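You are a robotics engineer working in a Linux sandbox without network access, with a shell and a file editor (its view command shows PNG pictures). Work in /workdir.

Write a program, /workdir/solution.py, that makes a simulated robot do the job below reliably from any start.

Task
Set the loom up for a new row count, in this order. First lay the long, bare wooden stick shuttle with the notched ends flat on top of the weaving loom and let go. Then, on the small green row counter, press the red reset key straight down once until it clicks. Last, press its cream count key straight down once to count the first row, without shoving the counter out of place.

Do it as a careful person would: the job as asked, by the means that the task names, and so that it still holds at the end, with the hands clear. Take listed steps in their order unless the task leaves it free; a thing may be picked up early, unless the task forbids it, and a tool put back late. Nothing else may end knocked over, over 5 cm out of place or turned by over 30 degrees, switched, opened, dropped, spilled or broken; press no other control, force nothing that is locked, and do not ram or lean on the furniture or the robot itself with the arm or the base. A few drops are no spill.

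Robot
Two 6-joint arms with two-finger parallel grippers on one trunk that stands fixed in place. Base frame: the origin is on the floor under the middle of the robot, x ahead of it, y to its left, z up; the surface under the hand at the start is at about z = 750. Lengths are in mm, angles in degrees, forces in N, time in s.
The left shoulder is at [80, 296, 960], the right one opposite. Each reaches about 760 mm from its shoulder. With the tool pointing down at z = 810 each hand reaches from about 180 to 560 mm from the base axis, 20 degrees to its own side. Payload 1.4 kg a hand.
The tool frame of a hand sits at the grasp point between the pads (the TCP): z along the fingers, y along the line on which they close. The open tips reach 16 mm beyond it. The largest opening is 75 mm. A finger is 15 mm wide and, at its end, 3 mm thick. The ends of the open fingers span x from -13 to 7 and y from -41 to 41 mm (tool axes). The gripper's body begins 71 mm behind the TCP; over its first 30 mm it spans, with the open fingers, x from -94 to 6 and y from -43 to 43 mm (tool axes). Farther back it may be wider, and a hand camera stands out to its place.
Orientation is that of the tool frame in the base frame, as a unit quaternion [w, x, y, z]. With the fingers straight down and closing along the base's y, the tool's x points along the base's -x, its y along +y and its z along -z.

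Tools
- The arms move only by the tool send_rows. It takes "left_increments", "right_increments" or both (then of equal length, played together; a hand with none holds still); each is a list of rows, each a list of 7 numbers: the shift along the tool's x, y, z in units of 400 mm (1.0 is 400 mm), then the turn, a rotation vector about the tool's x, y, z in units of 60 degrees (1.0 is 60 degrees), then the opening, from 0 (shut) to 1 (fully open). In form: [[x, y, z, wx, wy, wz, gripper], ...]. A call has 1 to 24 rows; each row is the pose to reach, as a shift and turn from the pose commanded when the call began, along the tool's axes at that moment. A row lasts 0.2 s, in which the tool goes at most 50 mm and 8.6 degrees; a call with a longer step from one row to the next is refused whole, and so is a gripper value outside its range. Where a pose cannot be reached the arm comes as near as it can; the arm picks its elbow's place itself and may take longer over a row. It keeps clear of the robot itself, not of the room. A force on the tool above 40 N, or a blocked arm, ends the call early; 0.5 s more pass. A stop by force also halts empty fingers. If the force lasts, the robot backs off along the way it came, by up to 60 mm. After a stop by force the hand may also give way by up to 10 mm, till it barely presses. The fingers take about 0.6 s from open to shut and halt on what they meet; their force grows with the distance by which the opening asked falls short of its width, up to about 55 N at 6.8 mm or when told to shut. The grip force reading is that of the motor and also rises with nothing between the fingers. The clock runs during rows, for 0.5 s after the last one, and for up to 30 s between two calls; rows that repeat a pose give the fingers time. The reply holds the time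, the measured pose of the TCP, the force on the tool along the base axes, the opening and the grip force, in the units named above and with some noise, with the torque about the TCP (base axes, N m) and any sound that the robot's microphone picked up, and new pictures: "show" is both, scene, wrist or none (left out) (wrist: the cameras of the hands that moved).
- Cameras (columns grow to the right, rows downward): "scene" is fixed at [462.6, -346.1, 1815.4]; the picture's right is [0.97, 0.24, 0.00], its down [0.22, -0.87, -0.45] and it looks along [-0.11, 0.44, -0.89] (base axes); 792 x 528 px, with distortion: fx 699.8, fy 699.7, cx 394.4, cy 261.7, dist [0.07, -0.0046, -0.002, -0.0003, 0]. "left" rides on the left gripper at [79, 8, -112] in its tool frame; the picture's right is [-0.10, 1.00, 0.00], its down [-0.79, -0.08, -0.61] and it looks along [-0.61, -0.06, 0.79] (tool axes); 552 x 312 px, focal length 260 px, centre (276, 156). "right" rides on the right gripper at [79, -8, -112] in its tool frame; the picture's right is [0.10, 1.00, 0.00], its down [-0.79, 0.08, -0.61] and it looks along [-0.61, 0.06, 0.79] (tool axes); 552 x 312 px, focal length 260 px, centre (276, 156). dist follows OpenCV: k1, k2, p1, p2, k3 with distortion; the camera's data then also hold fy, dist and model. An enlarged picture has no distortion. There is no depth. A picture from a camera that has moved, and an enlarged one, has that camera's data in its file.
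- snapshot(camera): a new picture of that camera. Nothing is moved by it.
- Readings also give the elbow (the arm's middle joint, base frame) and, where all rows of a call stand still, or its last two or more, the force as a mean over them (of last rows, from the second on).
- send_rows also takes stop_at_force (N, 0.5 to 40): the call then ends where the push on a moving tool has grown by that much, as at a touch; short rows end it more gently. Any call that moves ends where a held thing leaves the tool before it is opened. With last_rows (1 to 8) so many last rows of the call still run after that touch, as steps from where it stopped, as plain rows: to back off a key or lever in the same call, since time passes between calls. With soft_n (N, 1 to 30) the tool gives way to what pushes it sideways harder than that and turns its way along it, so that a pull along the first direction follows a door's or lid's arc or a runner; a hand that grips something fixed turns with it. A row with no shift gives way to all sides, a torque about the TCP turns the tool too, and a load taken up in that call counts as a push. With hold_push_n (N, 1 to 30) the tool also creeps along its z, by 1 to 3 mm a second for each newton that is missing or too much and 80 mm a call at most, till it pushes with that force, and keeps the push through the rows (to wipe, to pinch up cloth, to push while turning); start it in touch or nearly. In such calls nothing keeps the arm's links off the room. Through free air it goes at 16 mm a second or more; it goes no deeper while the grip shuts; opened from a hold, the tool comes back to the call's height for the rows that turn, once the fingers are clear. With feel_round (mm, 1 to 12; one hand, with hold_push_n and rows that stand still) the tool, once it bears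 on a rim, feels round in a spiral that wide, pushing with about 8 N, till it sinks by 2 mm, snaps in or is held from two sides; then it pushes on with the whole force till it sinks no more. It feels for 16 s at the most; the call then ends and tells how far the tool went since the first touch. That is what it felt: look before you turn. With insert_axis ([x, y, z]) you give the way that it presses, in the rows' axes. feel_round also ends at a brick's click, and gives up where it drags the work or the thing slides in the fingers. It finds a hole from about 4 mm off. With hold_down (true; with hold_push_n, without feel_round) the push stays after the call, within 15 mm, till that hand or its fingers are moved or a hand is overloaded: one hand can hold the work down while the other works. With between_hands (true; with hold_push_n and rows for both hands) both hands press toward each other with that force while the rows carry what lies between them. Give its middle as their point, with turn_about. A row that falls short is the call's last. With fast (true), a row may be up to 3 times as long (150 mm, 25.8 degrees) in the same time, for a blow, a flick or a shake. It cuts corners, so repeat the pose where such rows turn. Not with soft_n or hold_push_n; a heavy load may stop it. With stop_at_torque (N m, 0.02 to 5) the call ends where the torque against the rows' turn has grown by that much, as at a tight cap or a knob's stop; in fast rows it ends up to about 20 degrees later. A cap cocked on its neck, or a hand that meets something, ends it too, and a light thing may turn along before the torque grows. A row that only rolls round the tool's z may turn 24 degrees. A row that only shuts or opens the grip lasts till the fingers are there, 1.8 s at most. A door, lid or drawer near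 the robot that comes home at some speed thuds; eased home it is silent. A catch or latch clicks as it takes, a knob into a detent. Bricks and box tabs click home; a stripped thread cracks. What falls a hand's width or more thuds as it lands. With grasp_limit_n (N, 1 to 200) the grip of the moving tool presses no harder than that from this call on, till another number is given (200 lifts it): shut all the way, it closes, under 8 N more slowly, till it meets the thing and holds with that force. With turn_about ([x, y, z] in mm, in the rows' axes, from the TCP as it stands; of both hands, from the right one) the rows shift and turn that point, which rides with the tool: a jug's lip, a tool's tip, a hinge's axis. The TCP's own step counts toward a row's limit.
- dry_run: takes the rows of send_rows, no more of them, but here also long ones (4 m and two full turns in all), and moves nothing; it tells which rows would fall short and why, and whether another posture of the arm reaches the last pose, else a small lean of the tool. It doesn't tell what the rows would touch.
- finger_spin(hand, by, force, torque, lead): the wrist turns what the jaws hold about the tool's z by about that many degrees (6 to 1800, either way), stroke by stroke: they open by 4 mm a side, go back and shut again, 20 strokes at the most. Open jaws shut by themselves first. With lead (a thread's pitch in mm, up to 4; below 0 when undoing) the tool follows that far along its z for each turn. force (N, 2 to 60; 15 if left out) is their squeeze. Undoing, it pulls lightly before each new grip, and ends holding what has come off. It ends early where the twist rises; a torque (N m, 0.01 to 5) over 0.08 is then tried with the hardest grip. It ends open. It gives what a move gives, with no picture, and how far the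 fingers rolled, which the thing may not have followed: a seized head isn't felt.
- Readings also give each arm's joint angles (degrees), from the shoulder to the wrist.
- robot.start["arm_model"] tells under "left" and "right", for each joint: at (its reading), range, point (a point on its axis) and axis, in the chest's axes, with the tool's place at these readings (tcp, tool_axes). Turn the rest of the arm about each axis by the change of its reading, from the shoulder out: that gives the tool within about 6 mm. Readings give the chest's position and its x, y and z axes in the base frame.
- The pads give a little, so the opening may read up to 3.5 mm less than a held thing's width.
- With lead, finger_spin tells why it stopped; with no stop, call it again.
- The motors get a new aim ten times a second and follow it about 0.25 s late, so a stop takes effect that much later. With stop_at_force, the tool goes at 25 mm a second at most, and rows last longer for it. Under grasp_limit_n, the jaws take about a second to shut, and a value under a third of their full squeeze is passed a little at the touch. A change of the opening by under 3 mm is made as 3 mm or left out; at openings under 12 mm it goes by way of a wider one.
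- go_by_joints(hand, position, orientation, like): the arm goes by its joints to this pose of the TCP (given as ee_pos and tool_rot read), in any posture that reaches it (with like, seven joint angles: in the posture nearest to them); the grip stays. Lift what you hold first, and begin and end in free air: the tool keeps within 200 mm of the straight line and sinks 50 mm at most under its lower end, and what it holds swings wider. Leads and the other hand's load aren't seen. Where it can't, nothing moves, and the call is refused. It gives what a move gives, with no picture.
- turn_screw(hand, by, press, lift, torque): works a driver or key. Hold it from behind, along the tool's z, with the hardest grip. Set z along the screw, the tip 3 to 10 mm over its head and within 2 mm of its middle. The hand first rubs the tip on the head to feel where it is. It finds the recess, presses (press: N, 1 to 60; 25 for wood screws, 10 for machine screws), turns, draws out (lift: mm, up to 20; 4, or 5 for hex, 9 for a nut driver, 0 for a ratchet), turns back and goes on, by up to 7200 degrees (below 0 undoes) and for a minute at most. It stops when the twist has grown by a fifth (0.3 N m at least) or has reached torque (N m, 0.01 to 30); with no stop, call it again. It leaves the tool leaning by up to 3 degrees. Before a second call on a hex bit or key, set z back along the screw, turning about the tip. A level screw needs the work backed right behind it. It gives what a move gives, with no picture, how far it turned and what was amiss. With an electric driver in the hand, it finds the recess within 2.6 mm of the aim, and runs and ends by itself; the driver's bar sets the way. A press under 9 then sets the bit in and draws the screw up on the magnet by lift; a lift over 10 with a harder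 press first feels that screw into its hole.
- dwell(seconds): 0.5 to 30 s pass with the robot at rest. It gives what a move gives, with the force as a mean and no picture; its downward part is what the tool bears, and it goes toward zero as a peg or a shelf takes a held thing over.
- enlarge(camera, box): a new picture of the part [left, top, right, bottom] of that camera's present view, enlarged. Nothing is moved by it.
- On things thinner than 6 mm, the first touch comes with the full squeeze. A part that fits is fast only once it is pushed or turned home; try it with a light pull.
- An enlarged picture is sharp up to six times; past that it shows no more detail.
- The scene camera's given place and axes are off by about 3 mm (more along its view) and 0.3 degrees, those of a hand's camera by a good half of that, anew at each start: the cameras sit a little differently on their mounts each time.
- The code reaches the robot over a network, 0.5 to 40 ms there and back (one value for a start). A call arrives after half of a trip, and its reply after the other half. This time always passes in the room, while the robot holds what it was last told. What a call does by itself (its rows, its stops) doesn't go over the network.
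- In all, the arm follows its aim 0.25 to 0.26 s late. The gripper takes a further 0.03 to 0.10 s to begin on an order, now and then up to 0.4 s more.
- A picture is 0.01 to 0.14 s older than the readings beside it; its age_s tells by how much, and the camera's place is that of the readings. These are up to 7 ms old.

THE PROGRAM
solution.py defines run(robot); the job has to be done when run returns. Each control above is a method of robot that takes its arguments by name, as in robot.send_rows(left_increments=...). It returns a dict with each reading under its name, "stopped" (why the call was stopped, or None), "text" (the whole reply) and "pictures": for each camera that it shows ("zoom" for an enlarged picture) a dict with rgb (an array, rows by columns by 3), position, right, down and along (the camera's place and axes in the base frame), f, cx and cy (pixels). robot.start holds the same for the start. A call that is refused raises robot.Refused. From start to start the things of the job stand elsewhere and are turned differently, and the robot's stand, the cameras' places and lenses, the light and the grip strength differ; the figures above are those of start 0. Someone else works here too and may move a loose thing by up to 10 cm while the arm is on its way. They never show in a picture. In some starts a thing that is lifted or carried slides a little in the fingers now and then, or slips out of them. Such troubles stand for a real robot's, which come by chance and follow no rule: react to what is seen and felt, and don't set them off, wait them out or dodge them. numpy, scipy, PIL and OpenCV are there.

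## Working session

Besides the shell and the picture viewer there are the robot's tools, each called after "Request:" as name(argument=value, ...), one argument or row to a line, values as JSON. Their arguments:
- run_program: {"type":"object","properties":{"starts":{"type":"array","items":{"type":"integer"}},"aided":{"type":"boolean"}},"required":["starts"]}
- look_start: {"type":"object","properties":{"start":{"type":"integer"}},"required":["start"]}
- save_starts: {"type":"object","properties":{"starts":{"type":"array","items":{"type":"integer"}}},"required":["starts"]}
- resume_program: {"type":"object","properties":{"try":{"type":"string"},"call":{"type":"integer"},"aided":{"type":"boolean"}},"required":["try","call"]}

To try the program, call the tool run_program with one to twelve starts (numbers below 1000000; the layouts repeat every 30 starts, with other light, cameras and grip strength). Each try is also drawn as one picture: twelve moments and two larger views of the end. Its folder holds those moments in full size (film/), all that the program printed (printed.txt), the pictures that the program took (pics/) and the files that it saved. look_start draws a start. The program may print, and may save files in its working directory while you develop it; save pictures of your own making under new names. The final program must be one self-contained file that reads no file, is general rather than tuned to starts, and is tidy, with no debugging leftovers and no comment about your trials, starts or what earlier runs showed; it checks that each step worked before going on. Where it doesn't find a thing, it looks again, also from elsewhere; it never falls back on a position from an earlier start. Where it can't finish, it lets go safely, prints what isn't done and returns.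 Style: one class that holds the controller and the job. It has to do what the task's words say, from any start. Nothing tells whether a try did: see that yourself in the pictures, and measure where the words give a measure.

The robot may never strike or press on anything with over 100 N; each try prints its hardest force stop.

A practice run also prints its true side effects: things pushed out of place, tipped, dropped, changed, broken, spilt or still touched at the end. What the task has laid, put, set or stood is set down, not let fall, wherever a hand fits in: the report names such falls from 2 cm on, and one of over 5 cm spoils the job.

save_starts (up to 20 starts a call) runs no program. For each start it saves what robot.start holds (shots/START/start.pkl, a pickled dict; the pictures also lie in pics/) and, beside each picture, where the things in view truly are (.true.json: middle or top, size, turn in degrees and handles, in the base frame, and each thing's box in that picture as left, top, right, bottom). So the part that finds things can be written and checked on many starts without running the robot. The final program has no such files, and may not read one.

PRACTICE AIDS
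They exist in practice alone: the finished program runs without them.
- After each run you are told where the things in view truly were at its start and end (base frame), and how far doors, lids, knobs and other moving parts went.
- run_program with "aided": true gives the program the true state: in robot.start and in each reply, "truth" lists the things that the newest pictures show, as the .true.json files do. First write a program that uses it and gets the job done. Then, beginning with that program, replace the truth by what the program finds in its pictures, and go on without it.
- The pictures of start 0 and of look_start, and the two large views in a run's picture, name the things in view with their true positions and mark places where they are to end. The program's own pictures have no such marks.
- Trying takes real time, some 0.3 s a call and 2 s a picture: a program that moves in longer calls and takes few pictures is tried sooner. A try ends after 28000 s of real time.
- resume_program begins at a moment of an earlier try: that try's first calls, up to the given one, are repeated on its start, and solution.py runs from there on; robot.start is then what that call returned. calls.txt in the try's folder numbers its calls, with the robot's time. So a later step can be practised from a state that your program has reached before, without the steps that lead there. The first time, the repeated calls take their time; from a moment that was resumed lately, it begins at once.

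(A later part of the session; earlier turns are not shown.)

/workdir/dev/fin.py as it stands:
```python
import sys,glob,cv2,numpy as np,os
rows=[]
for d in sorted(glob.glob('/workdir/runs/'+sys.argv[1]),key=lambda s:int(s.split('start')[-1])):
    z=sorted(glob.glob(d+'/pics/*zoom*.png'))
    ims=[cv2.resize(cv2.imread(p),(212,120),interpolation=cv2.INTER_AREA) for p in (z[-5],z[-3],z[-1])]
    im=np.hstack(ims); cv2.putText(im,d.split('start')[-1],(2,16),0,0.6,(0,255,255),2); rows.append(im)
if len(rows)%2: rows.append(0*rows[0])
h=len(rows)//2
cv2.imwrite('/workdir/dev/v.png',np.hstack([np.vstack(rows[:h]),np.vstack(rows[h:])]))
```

View /workdir/dev/v.png

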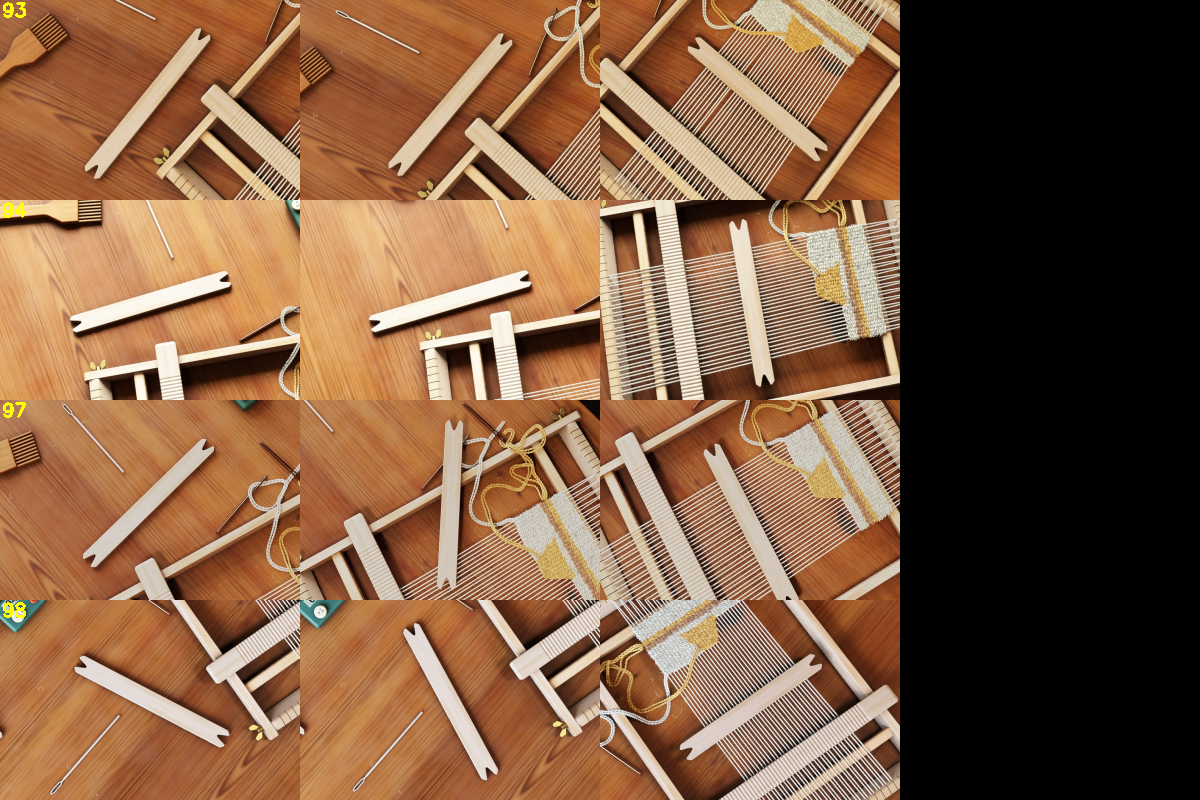

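View /workdir/dev/v2.png

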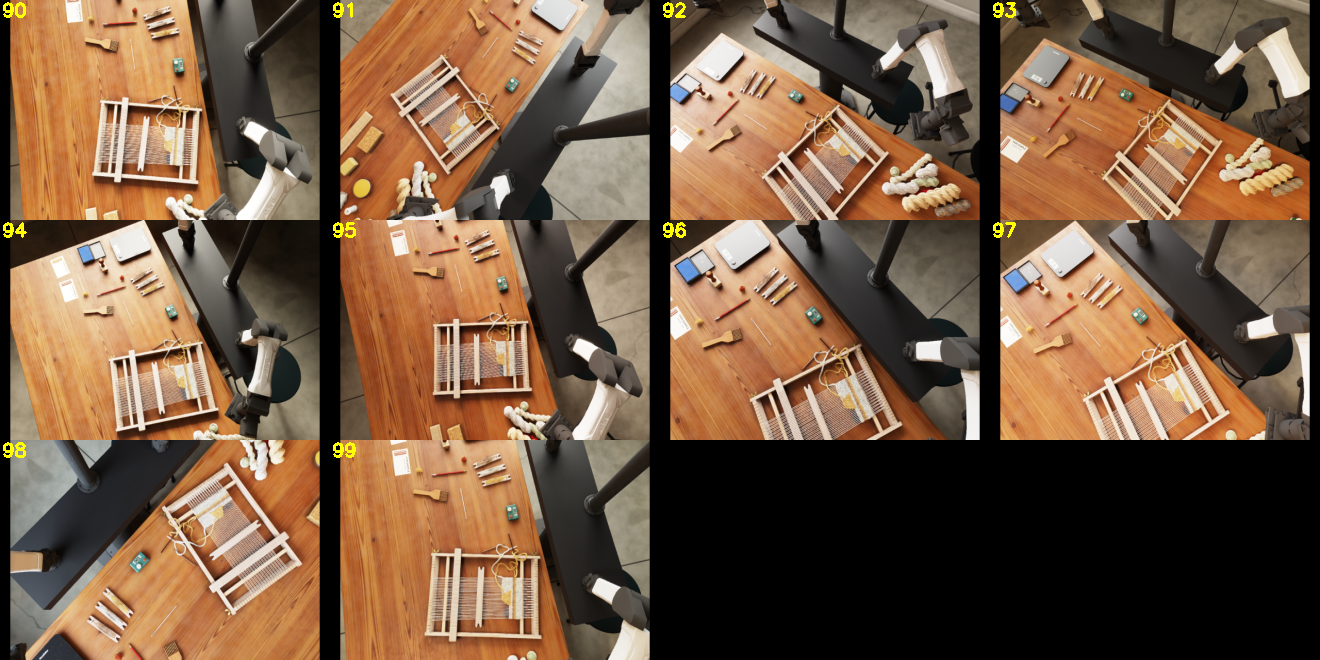

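Request:
run_program(
  starts=[100,101,102,103,104,105,106,107,108,109],
)

```text
start 100: the program ran to its end; ended at 109 s after 94 calls; force stops 0; side effects: none; picture: runs/024_start100/film.png
truly, at the start (base frame, mm): long stick shuttle middle [446.0, -58.0, 753.0], turned 12.0 degrees; weaving loom middle [444.0, 244.0, 763.0], turned -14.0 degrees; row counter reset key middle [251.0, -60.0, 771.0], slid to -0.0 (shut 0.0, open 2.0); row counter count key middle [251.0, -94.0, 771.0], slid to -0.0 (shut 0.0, open 2.0); long silver weaving needle middle [460.0, -175.0, 752.0], turned 90.0 degrees; small shuttle with yellow yarn middle [280.0, -250.0, 755.0], turned -178.0 degrees; yellow weft yarn middle [280.0, 145.0, 768.0]; yellow weft yarn middle [303.0, 149.0, 766.0]; yellow weft yarn middle [277.0, 146.0, 768.0]; yellow weft yarn middle [302.0, 150.0, 766.0]; row counter middle [240.0, -80.0, 759.0], turned 90.0 degrees; yellow weft yarn middle [291.0, 161.0, 759.0]; yellow weft yarn middle [288.0, 165.0, 758.0]; white weft yarn middle [333.0, 104.0, 757.0]; white weft yarn middle [335.0, 104.0, 757.0]; small shuttle with white yarn middle [292.0, -302.0, 755.0], turned -174.0 degrees
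truly, at the end (base frame, mm): long stick shuttle middle [469.0, 243.0, 774.0], turned 76.0 degrees; weaving loom middle [444.0, 244.0, 763.0], turned -14.0 degrees; row counter reset key middle [251.0, -60.0, 771.0], slid to -0.0 (shut 0.0, open 2.0); row counter count key middle [251.0, -94.0, 771.0], slid to -0.0 (shut 0.0, open 2.0); kitchen scale middle [290.0, -560.0, 759.0], turned 90.0 degrees; thin cream skein middle [251.0, 587.0, 763.0]; small green yarn ball middle [301.0, 522.0, 764.0]; speckled white skein middle [219.0, 651.0, 771.0]; white skein middle [353.0, 568.0, 769.0]; pale green skein middle [263.0, 660.0, 766.0]; kitchen scale tare button middle [376.0, -505.0, 769.0], slid to -0.0 (shut 0.0, open 2.0); small red skein middle [311.0, 663.0, 758.0]; thick straw skein middle [317.0, 694.0, 777.0]; small shuttle with beige yarn middle [304.0, -354.0, 755.0], turned -170.0 degrees; knot of waste yarn middle [415.0, -383.0, 758.0]; small shuttle with white yarn middle [292.0, -302.0, 755.0], turned -174.0 degrees
truly, parts that move: row counter reset key slides from 0 (shut) to 2 (open) mm: -0 at the start, -0 to 1.5 on the way, -0 at the end; row counter count key slides from 0 (shut) to 2 (open) mm: -0 at the start, -0 to 1.5 on the way, -0 at the end; kitchen scale tare button slides from 0 (shut) to 2 (open) mm: -0 at the start, -0 to -0 on the way, -0 at the end; warp beam wing nut turns from 0 (shut) to 180 (open) degrees: 0 at the start, 0 to 0 on the way, 0 at the end; cloth beam wing nut turns from 0 (shut) to 180 (open) degrees: 0 at the start, 0 to 0 on the way, 0 at the end
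The shuttle lies on the loom and the counter is at row 1.

start 101: the program ran to its end; ended at 105 s after 94 calls; force stops 0; side effects: none; picture: runs/024_start101/film.png
truly, at the start (base frame, mm): long stick shuttle middle [456.0, -39.0, 753.0], turned -179.0 degrees; weaving loom middle [494.0, 244.0, 763.0], turned -14.0 degrees; row counter reset key middle [301.0, -60.0, 771.0], slid to -0.0 (shut 0.0, open 2.0); row counter count key middle [301.0, -94.0, 771.0], slid to -0.0 (shut 0.0, open 2.0); yellow weft yarn middle [327.0, 146.0, 768.0]; yellow weft yarn middle [330.0, 145.0, 768.0]; yellow weft yarn middle [353.0, 149.0, 766.0]; yellow weft yarn middle [352.0, 150.0, 766.0]; row counter middle [290.0, -80.0, 759.0], turned 90.0 degrees; cloth beam wing nut middle [236.0, 129.0, 764.0], turned to 0.0 degrees (shut 0.0, open 180.0); yellow weft yarn middle [338.0, 165.0, 758.0]; yellow weft yarn middle [341.0, 161.0, 759.0]; white weft yarn middle [383.0, 104.0, 757.0]; white weft yarn middle [385.0, 104.0, 757.0]; copper weaving needle middle [326.0, 55.0, 753.0], turned -87.0 degrees; copper weaving needle middle [413.0, 57.0, 752.0], turned 6.0 degrees
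truly, at the end (base frame, mm): long stick shuttle middle [517.0, 255.0, 774.0], turned -104.0 degrees; weaving loom middle [494.0, 244.0, 763.0], turned -14.0 degrees; row counter reset key middle [301.0, -60.0, 771.0], slid to -0.0 (shut 0.0, open 2.0); row counter count key middle [301.0, -94.0, 771.0], slid to -0.0 (shut 0.0, open 2.0); thin cream skein middle [301.0, 587.0, 763.0]; kitchen scale middle [340.0, -560.0, 759.0], turned 90.0 degrees; speckled white skein middle [269.0, 651.0, 771.0]; small green yarn ball middle [351.0, 522.0, 764.0]; pale green skein middle [313.0, 660.0, 766.0]; white skein middle [403.0, 568.0, 769.0]; kitchen scale tare button middle [426.0, -505.0, 769.0], slid to -0.0 (shut 0.0, open 2.0); small red skein middle [361.0, 663.0, 758.0]; thick straw skein middle [367.0, 694.0, 777.0]; small shuttle with beige yarn middle [354.0, -354.0, 755.0], turned -170.0 degrees; small shuttle with white yarn middle [342.0, -302.0, 755.0], turned -174.0 degrees; grey and orange skein middle [351.0, 784.0, 767.0]
truly, parts that move: row counter reset key slides from 0 (shut) to 2 (open) mm: -0 at the start, -0 to 1.5 on the way, -0 at the end; row counter count key slides from 0 (shut) to 2 (open) mm: -0 at the start, -0 to 1.5 on the way, -0 at the end; cloth beam wing nut turns from 0 (shut) to 180 (open) degrees: 0 at the start, 0 to 0 on the way, 0 at the end; kitchen scale tare button slides from 0 (shut) to 2 (open) mm: -0 at the start, -0 to -0 on the way, -0 at the end
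The shuttle lies on the loom and the counter is at row 1.

start 102: the program ran to its end; ended at 110 s after 95 calls; force stops 0; side effects: none; picture: runs/024_start102/film.png
truly, at the start (base frame, mm): long stick shuttle middle [574.0, -57.0, 753.0], turned 171.0 degrees; weaving loom middle [494.0, 244.0, 763.0], turned -14.0 degrees; row counter reset key middle [301.0, -60.0, 771.0], slid to -0.0 (shut 0.0, open 2.0); row counter count key middle [301.0, -94.0, 771.0], slid to -0.0 (shut 0.0, open 2.0); yellow weft yarn middle [327.0, 146.0, 768.0]; yellow weft yarn middle [330.0, 145.0, 768.0]; yellow weft yarn middle [353.0, 149.0, 766.0]; yellow weft yarn middle [352.0, 150.0, 766.0]; cloth beam wing nut middle [236.0, 129.0, 764.0], turned to 0.0 degrees (shut 0.0, open 180.0); yellow weft yarn middle [341.0, 161.0, 759.0]; yellow weft yarn middle [338.0, 165.0, 758.0]; white weft yarn middle [383.0, 104.0, 757.0]; row counter middle [290.0, -80.0, 759.0], turned 90.0 degrees; white weft yarn middle [385.0, 105.0, 757.0]; copper weaving needle middle [326.0, 55.0, 753.0], turned -87.0 degrees; small shuttle with yellow yarn middle [330.0, -250.0, 755.0], turned -178.0 degrees
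truly, at the end (base frame, mm): long stick shuttle middle [516.0, 247.0, 774.0], turned -104.0 degrees; weaving loom middle [494.0, 244.0, 763.0], turned -14.0 degrees; row counter reset key middle [301.0, -60.0, 771.0], slid to -0.0 (shut 0.0, open 2.0); row counter count key middle [301.0, -94.0, 771.0], slid to -0.0 (shut 0.0, open 2.0); thin cream skein middle [300.0, 587.0, 763.0]; speckled white skein middle [269.0, 651.0, 771.0]; kitchen scale middle [340.0, -560.0, 759.0], turned 90.0 degrees; small green yarn ball middle [351.0, 523.0, 764.0]; pale green skein middle [313.0, 660.0, 766.0]; white skein middle [403.0, 568.0, 769.0]; small red skein middle [360.0, 663.0, 758.0]; thick straw skein middle [367.0, 695.0, 777.0]; kitchen scale tare button middle [426.0, -505.0, 769.0], slid to -0.0 (shut 0.0, open 2.0); small shuttle with beige yarn middle [354.0, -354.0, 755.0], turned -170.0 degrees; small shuttle with white yarn middle [342.0, -302.0, 755.0], turned -174.0 degrees; grey and orange skein middle [351.0, 784.0, 767.0]
truly, parts that move: row counter reset key slides from 0 (shut) to 2 (open) mm: -0 at the start, -0 to 1.5 on the way, -0 at the end; row counter count key slides from 0 (shut) to 2 (open) mm: -0 at the start, -0 to 1.5 on the way, -0 at the end; cloth beam wing nut turns from 0 (shut) to 180 (open) degrees: 0 at the start, 0 to 0 on the way, 0 at the end; kitchen scale tare button slides from 0 (shut) to 2 (open) mm: -0 at the start, -0 to -0 on the way, -0 at the end; warp beam wing nut turns from 0 (shut) to 180 (open) degrees: 0 at the start, 0 to 0 on the way, 0 at the end
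The shuttle lies on the loom and the counter is at row 1.

start 103: the program ran to its end; ended at 111 s after 95 calls; force stops 0; side effects: none; picture: runs/024_start103/film.png
truly, at the start (base frame, mm): long stick shuttle middle [507.0, -33.0, 753.0], turned 8.0 degrees; weaving loom middle [494.0, 244.0, 763.0], turned -14.0 degrees; row counter reset key middle [301.0, -60.0, 771.0], slid to -0.0 (shut 0.0, open 2.0); row counter count key middle [301.0, -94.0, 771.0], slid to -0.0 (shut 0.0, open 2.0); yellow weft yarn middle [327.0, 146.0, 768.0]; yellow weft yarn middle [330.0, 145.0, 768.0]; row counter middle [290.0, -80.0, 759.0], turned 90.0 degrees; yellow weft yarn middle [353.0, 149.0, 766.0]; yellow weft yarn middle [352.0, 150.0, 766.0]; yellow weft yarn middle [338.0, 165.0, 758.0]; yellow weft yarn middle [341.0, 161.0, 759.0]; white weft yarn middle [383.0, 104.0, 757.0]; white weft yarn middle [385.0, 104.0, 757.0]; copper weaving needle middle [326.0, 55.0, 753.0], turned -87.0 degrees; small shuttle with yellow yarn middle [330.0, -250.0, 755.0], turned -178.0 degrees; copper weaving needle middle [413.0, 57.0, 752.0], turned 6.0 degrees
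truly, at the end (base frame, mm): long stick shuttle middle [521.0, 252.0, 774.0], turned 76.0 degrees; weaving loom middle [494.0, 244.0, 763.0], turned -14.0 degrees; row counter reset key middle [301.0, -61.0, 771.0], slid to -0.0 (shut 0.0, open 2.0); row counter count key middle [300.0, -95.0, 771.0], slid to -0.0 (shut 0.0, open 2.0); thin cream skein middle [301.0, 587.0, 763.0]; speckled white skein middle [269.0, 651.0, 771.0]; kitchen scale middle [340.0, -560.0, 759.0], turned 90.0 degrees; small green yarn ball middle [351.0, 522.0, 764.0]; pale green skein middle [313.0, 660.0, 766.0]; white skein middle [403.0, 568.0, 769.0]; small red skein middle [361.0, 663.0, 758.0]; kitchen scale tare button middle [426.0, -505.0, 769.0], slid to -0.0 (shut 0.0, open 2.0); thick straw skein middle [367.0, 694.0, 777.0]; small shuttle with beige yarn middle [354.0, -354.0, 755.0], turned -170.0 degrees; small shuttle with white yarn middle [342.0, -302.0, 755.0], turned -174.0 degrees; grey and orange skein middle [351.0, 784.0, 767.0]
truly, parts that move: row counter reset key slides from 0 (shut) to 2 (open) mm: -0 at the start, -0 to 1.5 on the way, -0 at the end; row counter count key slides from 0 (shut) to 2 (open) mm: -0 at the start, -0 to 1.5 on the way, -0 at the end; kitchen scale tare button slides from 0 (shut) to 2 (open) mm: -0 at the start, -0 to -0 on the way, -0 at the end; warp beam wing nut turns from 0 (shut) to 180 (open) degrees: 0 at the start, 0 to 0 on the way, 0 at the end; cloth beam wing nut turns from 0 (shut) to 180 (open) degrees: 0 at the start, 0 to 0 on the way, 0 at the end
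The shuttle lies on the loom and the counter is at row 1.

start 104: the program ran to its end; ended at 105 s after 91 calls; force stops 0; side effects: none; picture: runs/024_start104/film.png
truly, at the start (base frame, mm): long stick shuttle middle [502.0, -40.0, 753.0], turned 179.0 degrees; weaving loom middle [544.0, 244.0, 763.0], turned -14.0 degrees; row counter reset key middle [351.0, -60.0, 771.0], slid to -0.0 (shut 0.0, open 2.0); row counter count key middle [351.0, -94.0, 771.0], slid to -0.0 (shut 0.0, open 2.0); yellow weft yarn middle [377.0, 146.0, 768.0]; yellow weft yarn middle [380.0, 145.0, 768.0]; yellow weft yarn middle [403.0, 149.0, 766.0]; yellow weft yarn middle [402.0, 150.0, 766.0]; yellow weft yarn middle [388.0, 165.0, 758.0]; yellow weft yarn middle [391.0, 161.0, 759.0]; cloth beam wing nut middle [286.0, 129.0, 764.0], turned to 0.0 degrees (shut 0.0, open 180.0); white weft yarn middle [433.0, 104.0, 757.0]; white weft yarn middle [435.0, 105.0, 757.0]; copper weaving needle middle [376.0, 55.0, 753.0], turned -87.0 degrees; copper weaving needle middle [463.0, 57.0, 752.0], turned 6.0 degrees; kitchen scale middle [390.0, -560.0, 759.0], turned 90.0 degrees
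truly, at the end (base frame, mm): long stick shuttle middle [574.0, 240.0, 774.0], turned -104.0 degrees; weaving loom middle [544.0, 244.0, 763.0], turned -14.0 degrees; row counter reset key middle [351.0, -60.0, 771.0], slid to -0.0 (shut 0.0, open 2.0); row counter count key middle [351.0, -94.0, 771.0], slid to -0.0 (shut 0.0, open 2.0); thin cream skein middle [350.0, 588.0, 763.0]; speckled white skein middle [319.0, 651.0, 771.0]; kitchen scale middle [390.0, -560.0, 759.0], turned 90.0 degrees; small green yarn ball middle [401.0, 523.0, 764.0]; pale green skein middle [363.0, 660.0, 766.0]; white skein middle [453.0, 568.0, 769.0]; small red skein middle [410.0, 663.0, 758.0]; thick straw skein middle [417.0, 695.0, 777.0]; kitchen scale tare button middle [476.0, -505.0, 769.0], slid to -0.0 (shut 0.0, open 2.0); small shuttle with beige yarn middle [404.0, -354.0, 755.0], turned -170.0 degrees; small shuttle with white yarn middle [392.0, -302.0, 755.0], turned -174.0 degrees; small shuttle with yellow yarn middle [380.0, -250.0, 755.0], turned -178.0 degrees
truly, parts that move: row counter reset key slides from 0 (shut) to 2 (open) mm: -0 at the start, -0 to 1.5 on the way, -0 at the end; row counter count key slides from 0 (shut) to 2 (open) mm: -0 at the start, -0 to 1.5 on the way, -0 at the end; cloth beam wing nut turns from 0 (shut) to 180 (open) degrees: 0 at the start, 0 to 0 on the way, 0 at the end; kitchen scale tare button slides from 0 (shut) to 2 (open) mm: -0 at the start, -0 to -0 on the way, -0 at the end; warp beam wing nut turns from 0 (shut) to 180 (open) degrees: 0 at the start, 0 to 0 on the way, 0 at the end
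The shuttle lies on the loom and the counter is at row 1.

start 105: the program ran to its end; ended at 111 s after 94 calls; force stops 0; side effects: none; picture: runs/024_start105/film.png
truly, at the start (base frame, mm): long stick shuttle middle [533.0, -53.0, 753.0], turned -15.0 degrees; weaving loom middle [494.0, 244.0, 763.0], turned -14.0 degrees; row counter reset key middle [301.0, -60.0, 771.0], slid to -0.0 (shut 0.0, open 2.0); row counter count key middle [301.0, -94.0, 771.0], slid to -0.0 (shut 0.0, open 2.0); yellow weft yarn middle [353.0, 149.0, 766.0]; yellow weft yarn middle [352.0, 150.0, 766.0]; yellow weft yarn middle [330.0, 145.0, 768.0]; yellow weft yarn middle [327.0, 146.0, 768.0]; white weft yarn middle [385.0, 105.0, 757.0]; white weft yarn middle [383.0, 104.0, 757.0]; yellow weft yarn middle [341.0, 161.0, 759.0]; yellow weft yarn middle [338.0, 165.0, 758.0]; copper weaving needle middle [413.0, 57.0, 752.0], turned 6.0 degrees; copper weaving needle middle [326.0, 55.0, 753.0], turned -87.0 degrees; row counter middle [290.0, -80.0, 759.0], turned 90.0 degrees; warp thread middle [550.0, 162.0, 773.0]
truly, at the end (base frame, mm): long stick shuttle middle [524.0, 246.0, 774.0], turned 76.0 degrees; weaving loom middle [494.0, 244.0, 763.0], turned -14.0 degrees; row counter reset key middle [301.0, -60.0, 771.0], slid to -0.0 (shut 0.0, open 2.0); row counter count key middle [301.0, -94.0, 771.0], slid to -0.0 (shut 0.0, open 2.0); thin cream skein middle [300.0, 587.0, 763.0]; speckled white skein middle [269.0, 651.0, 771.0]; small green yarn ball middle [351.0, 523.0, 764.0]; kitchen scale middle [340.0, -560.0, 759.0], turned 90.0 degrees; pale green skein middle [313.0, 660.0, 766.0]; white skein middle [403.0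, 568.0, 769.0]; small red skein middle [360.0, 663.0, 758.0]; kitchen scale tare button middle [426.0, -505.0, 769.0], slid to -0.0 (shut 0.0, open 2.0); thick straw skein middle [367.0, 695.0, 777.0]; small shuttle with beige yarn middle [354.0, -354.0, 755.0], turned -170.0 degrees; small shuttle with white yarn middle [342.0, -302.0, 755.0], turned -174.0 degrees; grey and orange skein middle [351.0, 784.0, 767.0]
truly, parts that move: row counter reset key slides from 0 (shut) to 2 (open) mm: -0 at the start, -0 to 1.5 on the way, -0 at the end; row counter count key slides from 0 (shut) to 2 (open) mm: -0 at the start, -0 to 1.5 on the way, -0 at the end; kitchen scale tare button slides from 0 (shut) to 2 (open) mm: -0 at the start, -0 to -0 on the way, -0 at the end; warp beam wing nut turns from 0 (shut) to 180 (open) degrees: 0 at the start, 0 to 0 on the way, 0 at the end; cloth beam wing nut turns from 0 (shut) to 180 (open) degrees: 0 at the start, 0 to 0 on the way, 0 at the end
The shuttle lies on the loom and the counter is at row 1.

start 106: the program ran to its end; ended at 108 s after 94 calls; force stops 0; side effects: none; picture: runs/024_start106/film.png
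truly, at the start (base frame, mm): long stick shuttle middle [433.0, -33.0, 753.0], turned -177.0 degrees; weaving loom middle [444.0, 244.0, 763.0], turned -14.0 degrees; row counter reset key middle [251.0, -60.0, 771.0], slid to -0.0 (shut 0.0, open 2.0); row counter count key middle [251.0, -94.0, 771.0], slid to -0.0 (shut 0.0, open 2.0); yellow weft yarn middle [280.0, 145.0, 768.0]; yellow weft yarn middle [277.0, 146.0, 768.0]; yellow weft yarn middle [303.0, 149.0, 766.0]; yellow weft yarn middle [302.0, 150.0, 766.0]; yellow weft yarn middle [291.0, 161.0, 759.0]; yellow weft yarn middle [288.0, 165.0, 758.0]; white weft yarn middle [333.0, 104.0, 757.0]; white weft yarn middle [335.0, 104.0, 757.0]; row counter middle [240.0, -80.0, 759.0], turned 90.0 degrees; copper weaving needle middle [276.0, 55.0, 753.0], turned -87.0 degrees; copper weaving needle middle [363.0, 57.0, 752.0], turned 6.0 degrees; warp thread middle [500.0, 162.0, 773.0]
truly, at the end (base frame, mm): long stick shuttle middle [469.0, 244.0, 774.0], turned -104.0 degrees; weaving loom middle [444.0, 244.0, 763.0], turned -14.0 degrees; row counter reset key middle [251.0, -61.0, 771.0], slid to -0.0 (shut 0.0, open 2.0); row counter count key middle [251.0, -95.0, 771.0], slid to -0.0 (shut 0.0, open 2.0); thin cream skein middle [251.0, 587.0, 763.0]; small green yarn ball middle [301.0, 522.0, 764.0]; kitchen scale middle [290.0, -560.0, 759.0], turned 90.0 degrees; speckled white skein middle [219.0, 651.0, 771.0]; white skein middle [353.0, 568.0, 769.0]; pale green skein middle [263.0, 660.0, 766.0]; kitchen scale tare button middle [376.0, -505.0, 769.0], slid to -0.0 (shut 0.0, open 2.0); small red skein middle [311.0, 663.0, 758.0]; thick straw skein middle [317.0, 694.0,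 777.0]; small shuttle with beige yarn middle [304.0, -354.0, 755.0], turned -170.0 degrees; knot of waste yarn middle [415.0, -383.0, 758.0]; grey and orange skein middle [301.0, 784.0, 767.0]
truly, parts that move: row counter reset key slides from 0 (shut) to 2 (open) mm: -0 at the start, -0 to 1.5 on the way, -0 at the end; row counter count key slides from 0 (shut) to 2 (open) mm: -0 at the start, -0 to 1.5 on the way, -0 at the end; kitchen scale tare button slides from 0 (shut) to 2 (open) mm: -0 at the start, -0 to -0 on the way, -0 at the end; warp beam wing nut turns from 0 (shut) to 180 (open) degrees: 0 at the start, 0 to 0 on the way, 0 at the end; cloth beam wing nut turns from 0 (shut) to 180 (open) degrees: 0 at the start, 0 to 0 on the way, 0 at the end
The shuttle lies on the loom and the counter is at row 1.

start 107: the program ran to its end; ended at 108 s after 95 calls; force stops 0; side effects: none; picture: runs/024_start107/film.png
truly, at the start (base frame, mm): long stick shuttle middle [505.0, -58.0, 753.0], turned -176.0 degrees; weaving loom middle [444.0, 244.0, 763.0], turned -14.0 degrees; row counter reset key middle [251.0, -60.0, 771.0], slid to -0.0 (shut 0.0, open 2.0); row counter count key middle [251.0, -94.0, 771.0], slid to -0.0 (shut 0.0, open 2.0); yellow weft yarn middle [303.0, 149.0, 766.0]; yellow weft yarn middle [302.0, 150.0, 766.0]; yellow weft yarn middle [280.0, 145.0, 768.0]; yellow weft yarn middle [277.0, 146.0, 768.0]; white weft yarn middle [335.0, 104.0, 757.0]; white weft yarn middle [333.0, 104.0, 757.0]; yellow weft yarn middle [291.0, 161.0, 759.0]; yellow weft yarn middle [288.0, 165.0, 758.0]; copper weaving needle middle [363.0, 57.0, 752.0], turned 6.0 degrees; warp thread middle [500.0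, 162.0, 773.0]; warp thread middle [502.0, 167.0, 773.0]; warp thread middle [503.0, 173.0, 773.0]
truly, at the end (base frame, mm): long stick shuttle middle [466.0, 241.0, 774.0], turned -105.0 degrees; weaving loom middle [444.0, 244.0, 763.0], turned -14.0 degrees; row counter reset key middle [251.0, -60.0, 771.0], slid to -0.0 (shut 0.0, open 2.0); row counter count key middle [251.0, -94.0, 771.0], slid to -0.0 (shut 0.0, open 2.0); thin cream skein middle [251.0, 587.0, 763.0]; kitchen scale middle [290.0, -560.0, 759.0], turned 90.0 degrees; speckled white skein middle [219.0, 651.0, 771.0]; small green yarn ball middle [301.0, 522.0, 764.0]; pale green skein middle [263.0, 660.0, 766.0]; white skein middle [353.0, 568.0, 769.0]; kitchen scale tare button middle [376.0, -505.0, 769.0], slid to -0.0 (shut 0.0, open 2.0); small red skein middle [311.0, 663.0, 758.0]; thick straw skein middle [317.0, 694.0, 777.0]; small shuttle with beige yarn middle [304.0, -354.0, 755.0], turned -170.0 degrees; knot of waste yarn middle [415.0, -383.0, 758.0]; small shuttle with white yarn middle [292.0, -302.0, 755.0], turned -174.0 degrees
truly, parts that move: row counter reset key slides from 0 (shut) to 2 (open) mm: -0 at the start, -0 to 1.5 on the way, -0 at the end; row counter count key slides from 0 (shut) to 2 (open) mm: -0 at the start, -0 to 1.5 on the way, -0 at the end; kitchen scale tare button slides from 0 (shut) to 2 (open) mm: -0 at the start, -0 to -0 on the way, -0 at the end; warp beam wing nut turns from 0 (shut) to 180 (open) degrees: 0 at the start, 0 to 0 on the way, 0 at the end; cloth beam wing nut turns from 0 (shut) to 180 (open) degrees: 0 at the start, 0 to 0 on the way, 0 at the end
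The shuttle lies on the loom and the counter is at row 1.

start 108: the program ran to its end; ended at 108 s after 96 calls; force stops 0; side effects: none; picture: runs/024_start108/film.png
truly, at the start (base frame, mm): long stick shuttle middle [490.0, -56.0, 753.0], turned -6.0 degrees; weaving loom middle [444.0, 244.0, 763.0], turned -14.0 degrees; row counter reset key middle [251.0, -60.0, 771.0], slid to -0.0 (shut 0.0, open 2.0); row counter count key middle [251.0, -94.0, 771.0], slid to -0.0 (shut 0.0, open 2.0); small shuttle with yellow yarn middle [280.0, -250.0, 755.0], turned -178.0 degrees; yellow weft yarn middle [280.0, 145.0, 768.0]; long silver weaving needle middle [460.0, -175.0, 752.0], turned 90.0 degrees; yellow weft yarn middle [277.0, 146.0, 768.0]; yellow weft yarn middle [303.0, 149.0, 766.0]; yellow weft yarn middle [302.0, 150.0, 766.0]; yellow weft yarn middle [291.0, 161.0, 759.0]; yellow weft yarn middle [288.0, 165.0, 758.0]; row counter middle [240.0, -80.0, 759.0], turned 90.0 degrees; small shuttle with white yarn middle [292.0, -302.0, 755.0], turned -174.0 degrees; white weft yarn middle [333.0, 104.0, 757.0]; white weft yarn middle [335.0, 104.0, 757.0]
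truly, at the end (base frame, mm): long stick shuttle middle [472.0, 245.0, 774.0], turned 75.0 degrees; weaving loom middle [444.0, 244.0, 763.0], turned -14.0 degrees; row counter reset key middle [251.0, -60.0, 771.0], slid to -0.0 (shut 0.0, open 2.0); row counter count key middle [251.0, -94.0, 771.0], slid to -0.0 (shut 0.0, open 2.0); thin cream skein middle [251.0, 587.0, 763.0]; small green yarn ball middle [301.0, 522.0, 764.0]; kitchen scale middle [290.0, -560.0, 759.0], turned 90.0 degrees; speckled white skein middle [219.0, 651.0, 771.0]; white skein middle [353.0, 568.0, 769.0]; pale green skein middle [263.0, 660.0, 766.0]; kitchen scale tare button middle [376.0, -505.0, 769.0], slid to -0.0 (shut 0.0, open 2.0); thick straw skein middle [317.0, 694.0, 777.0]; small shuttle with beige yarn middle [304.0, -354.0, 755.0], turned -170.0 degrees; knot of waste yarn middle [415.0, -383.0, 758.0]; small shuttle with white yarn middle [292.0, -302.0, 755.0], turned -174.0 degrees; rubber stamp middle [490.0, -490.0, 789.0], turned 95.0 degrees
truly, parts that move: row counter reset key slides from 0 (shut) to 2 (open) mm: -0 at the start, -0 to 1.5 on the way, -0 at the end; row counter count key slides from 0 (shut) to 2 (open) mm: -0 at the start, -0 to 1.5 on the way, -0 at the end; kitchen scale tare button slides from 0 (shut) to 2 (open) mm: -0 at the start, -0 to -0 on the way, -0 at the end; warp beam wing nut turns from 0 (shut) to 180 (open) degrees: 0 at the start, 0 to 0 on the way, 0 at the end; cloth beam wing nut turns from 0 (shut) to 180 (open) degrees: 0 at the start, 0 to 0 on the way, 0 at the end
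The shuttle lies on the loom and the counter is at row 1.

start 109: the program ran to its end; ended at 106 s after 93 calls; force stops 0; side effects: none; picture: runs/024_start109/film.png
truly, at the start (base frame, mm): long stick shuttle middle [519.0, -38.0, 753.0], turned 6.0 degrees; weaving loom middle [544.0, 244.0, 763.0], turned -14.0 degrees; row counter reset key middle [351.0, -60.0, 771.0], slid to -0.0 (shut 0.0, open 2.0); row counter count key middle [351.0, -94.0, 771.0], slid to -0.0 (shut 0.0, open 2.0); row counter middle [340.0, -80.0, 759.0], turned 90.0 degrees; cloth beam wing nut middle [286.0, 129.0, 764.0], turned to 0.0 degrees (shut 0.0, open 180.0); yellow weft yarn middle [377.0, 146.0, 768.0]; yellow weft yarn middle [380.0, 145.0, 768.0]; yellow weft yarn middle [403.0, 149.0, 766.0]; yellow weft yarn middle [402.0, 150.0, 766.0]; yellow weft yarn middle [388.0, 165.0, 758.0]; yellow weft yarn middle [391.0, 161.0, 759.0]; copper weaving needle middle [376.0, 55.0, 753.0], turned -87.0 degrees; small shuttle with yellow yarn middle [380.0, -250.0, 755.0], turned -178.0 degrees; white weft yarn middle [433.0, 104.0, 757.0]; white weft yarn middle [435.0, 105.0, 757.0]
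truly, at the end (base frame, mm): long stick shuttle middle [548.0, 259.0, 775.0], turned 75.0 degrees; weaving loom middle [544.0, 244.0, 763.0], turned -14.0 degrees; row counter reset key middle [351.0, -60.0, 771.0], slid to -0.0 (shut 0.0, open 2.0); row counter count key middle [351.0, -94.0, 771.0], slid to -0.0 (shut 0.0, open 2.0); speckled white skein middle [319.0, 651.0, 771.0]; thin cream skein middle [350.0, 588.0, 763.0]; kitchen scale middle [390.0, -560.0, 759.0], turned 90.0 degrees; pale green skein middle [363.0, 660.0, 766.0]; small green yarn ball middle [401.0, 523.0, 764.0]; white skein middle [453.0, 568.0, 769.0]; thick straw skein middle [417.0, 695.0, 777.0]; kitchen scale tare button middle [476.0, -505.0, 769.0], slid to -0.0 (shut 0.0, open 2.0); small shuttle with beige yarn middle [404.0, -354.0, 755.0], turned -170.0 degrees; small shuttle with white yarn middle [392.0, -302.0, 755.0], turned -174.0 degrees; knot of waste yarn middle [516.0, -383.0, 758.0]; small shuttle with yellow yarn middle [380.0, -250.0, 755.0], turned -178.0 degrees
truly, parts that move: row counter reset key slides from 0 (shut) to 2 (open) mm: -0 at the start, -0 to 1.5 on the way, -0 at the end; row counter count key slides from 0 (shut) to 2 (open) mm: -0 at the start, -0 to 1.5 on the way, -0 at the end; cloth beam wing nut turns from 0 (shut) to 180 (open) degrees: 0 at the start, 0 to 0 on the way, 0 at the end; kitchen scale tare button slides from 0 (shut) to 2 (open) mm: -0 at the start, -0 to -0 on the way, -0 at the end
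The shuttle lies on the loom and the counter is at row 1.
```

```bash
cd /workdir && cat > dev/seq.sh <<'E'
for d in runs/$1_start*; do echo -n "${d#*start}: "; ls $d/pics | grep png | grep -v '^000' | sed -E 's/.*_(.).*/\1/' | tr -d '\n'; echo; done
E
sh dev/seq.sh 024; python3 dev/fin.py '024_*'; md5sum solution.py
```

```text
100: szzzllllllllszszrrzrzrzrzrz
101: szzzllllllllszszrrzrzrzrzrz
102: szzzllllllllszszrrzrzrzrzrz
103: szzzllllllllszszrrzrzrzrzrz
104: szzzllllllllszszrrzrzrzrzrz
105: szzzllllllllszszrrzrzrzrzrz
106: szzzllllllllszszrrzrzrzrzrz
107: szzzllllllllszszrrzrzrzrzrz
108: szzzllllllllszszrrzrzrzrzrz
109: szzzllllllllszszrrzrzrzrzrz
bf7ac4273c256cd77ad0e1c11bea55eb  solution.py
```

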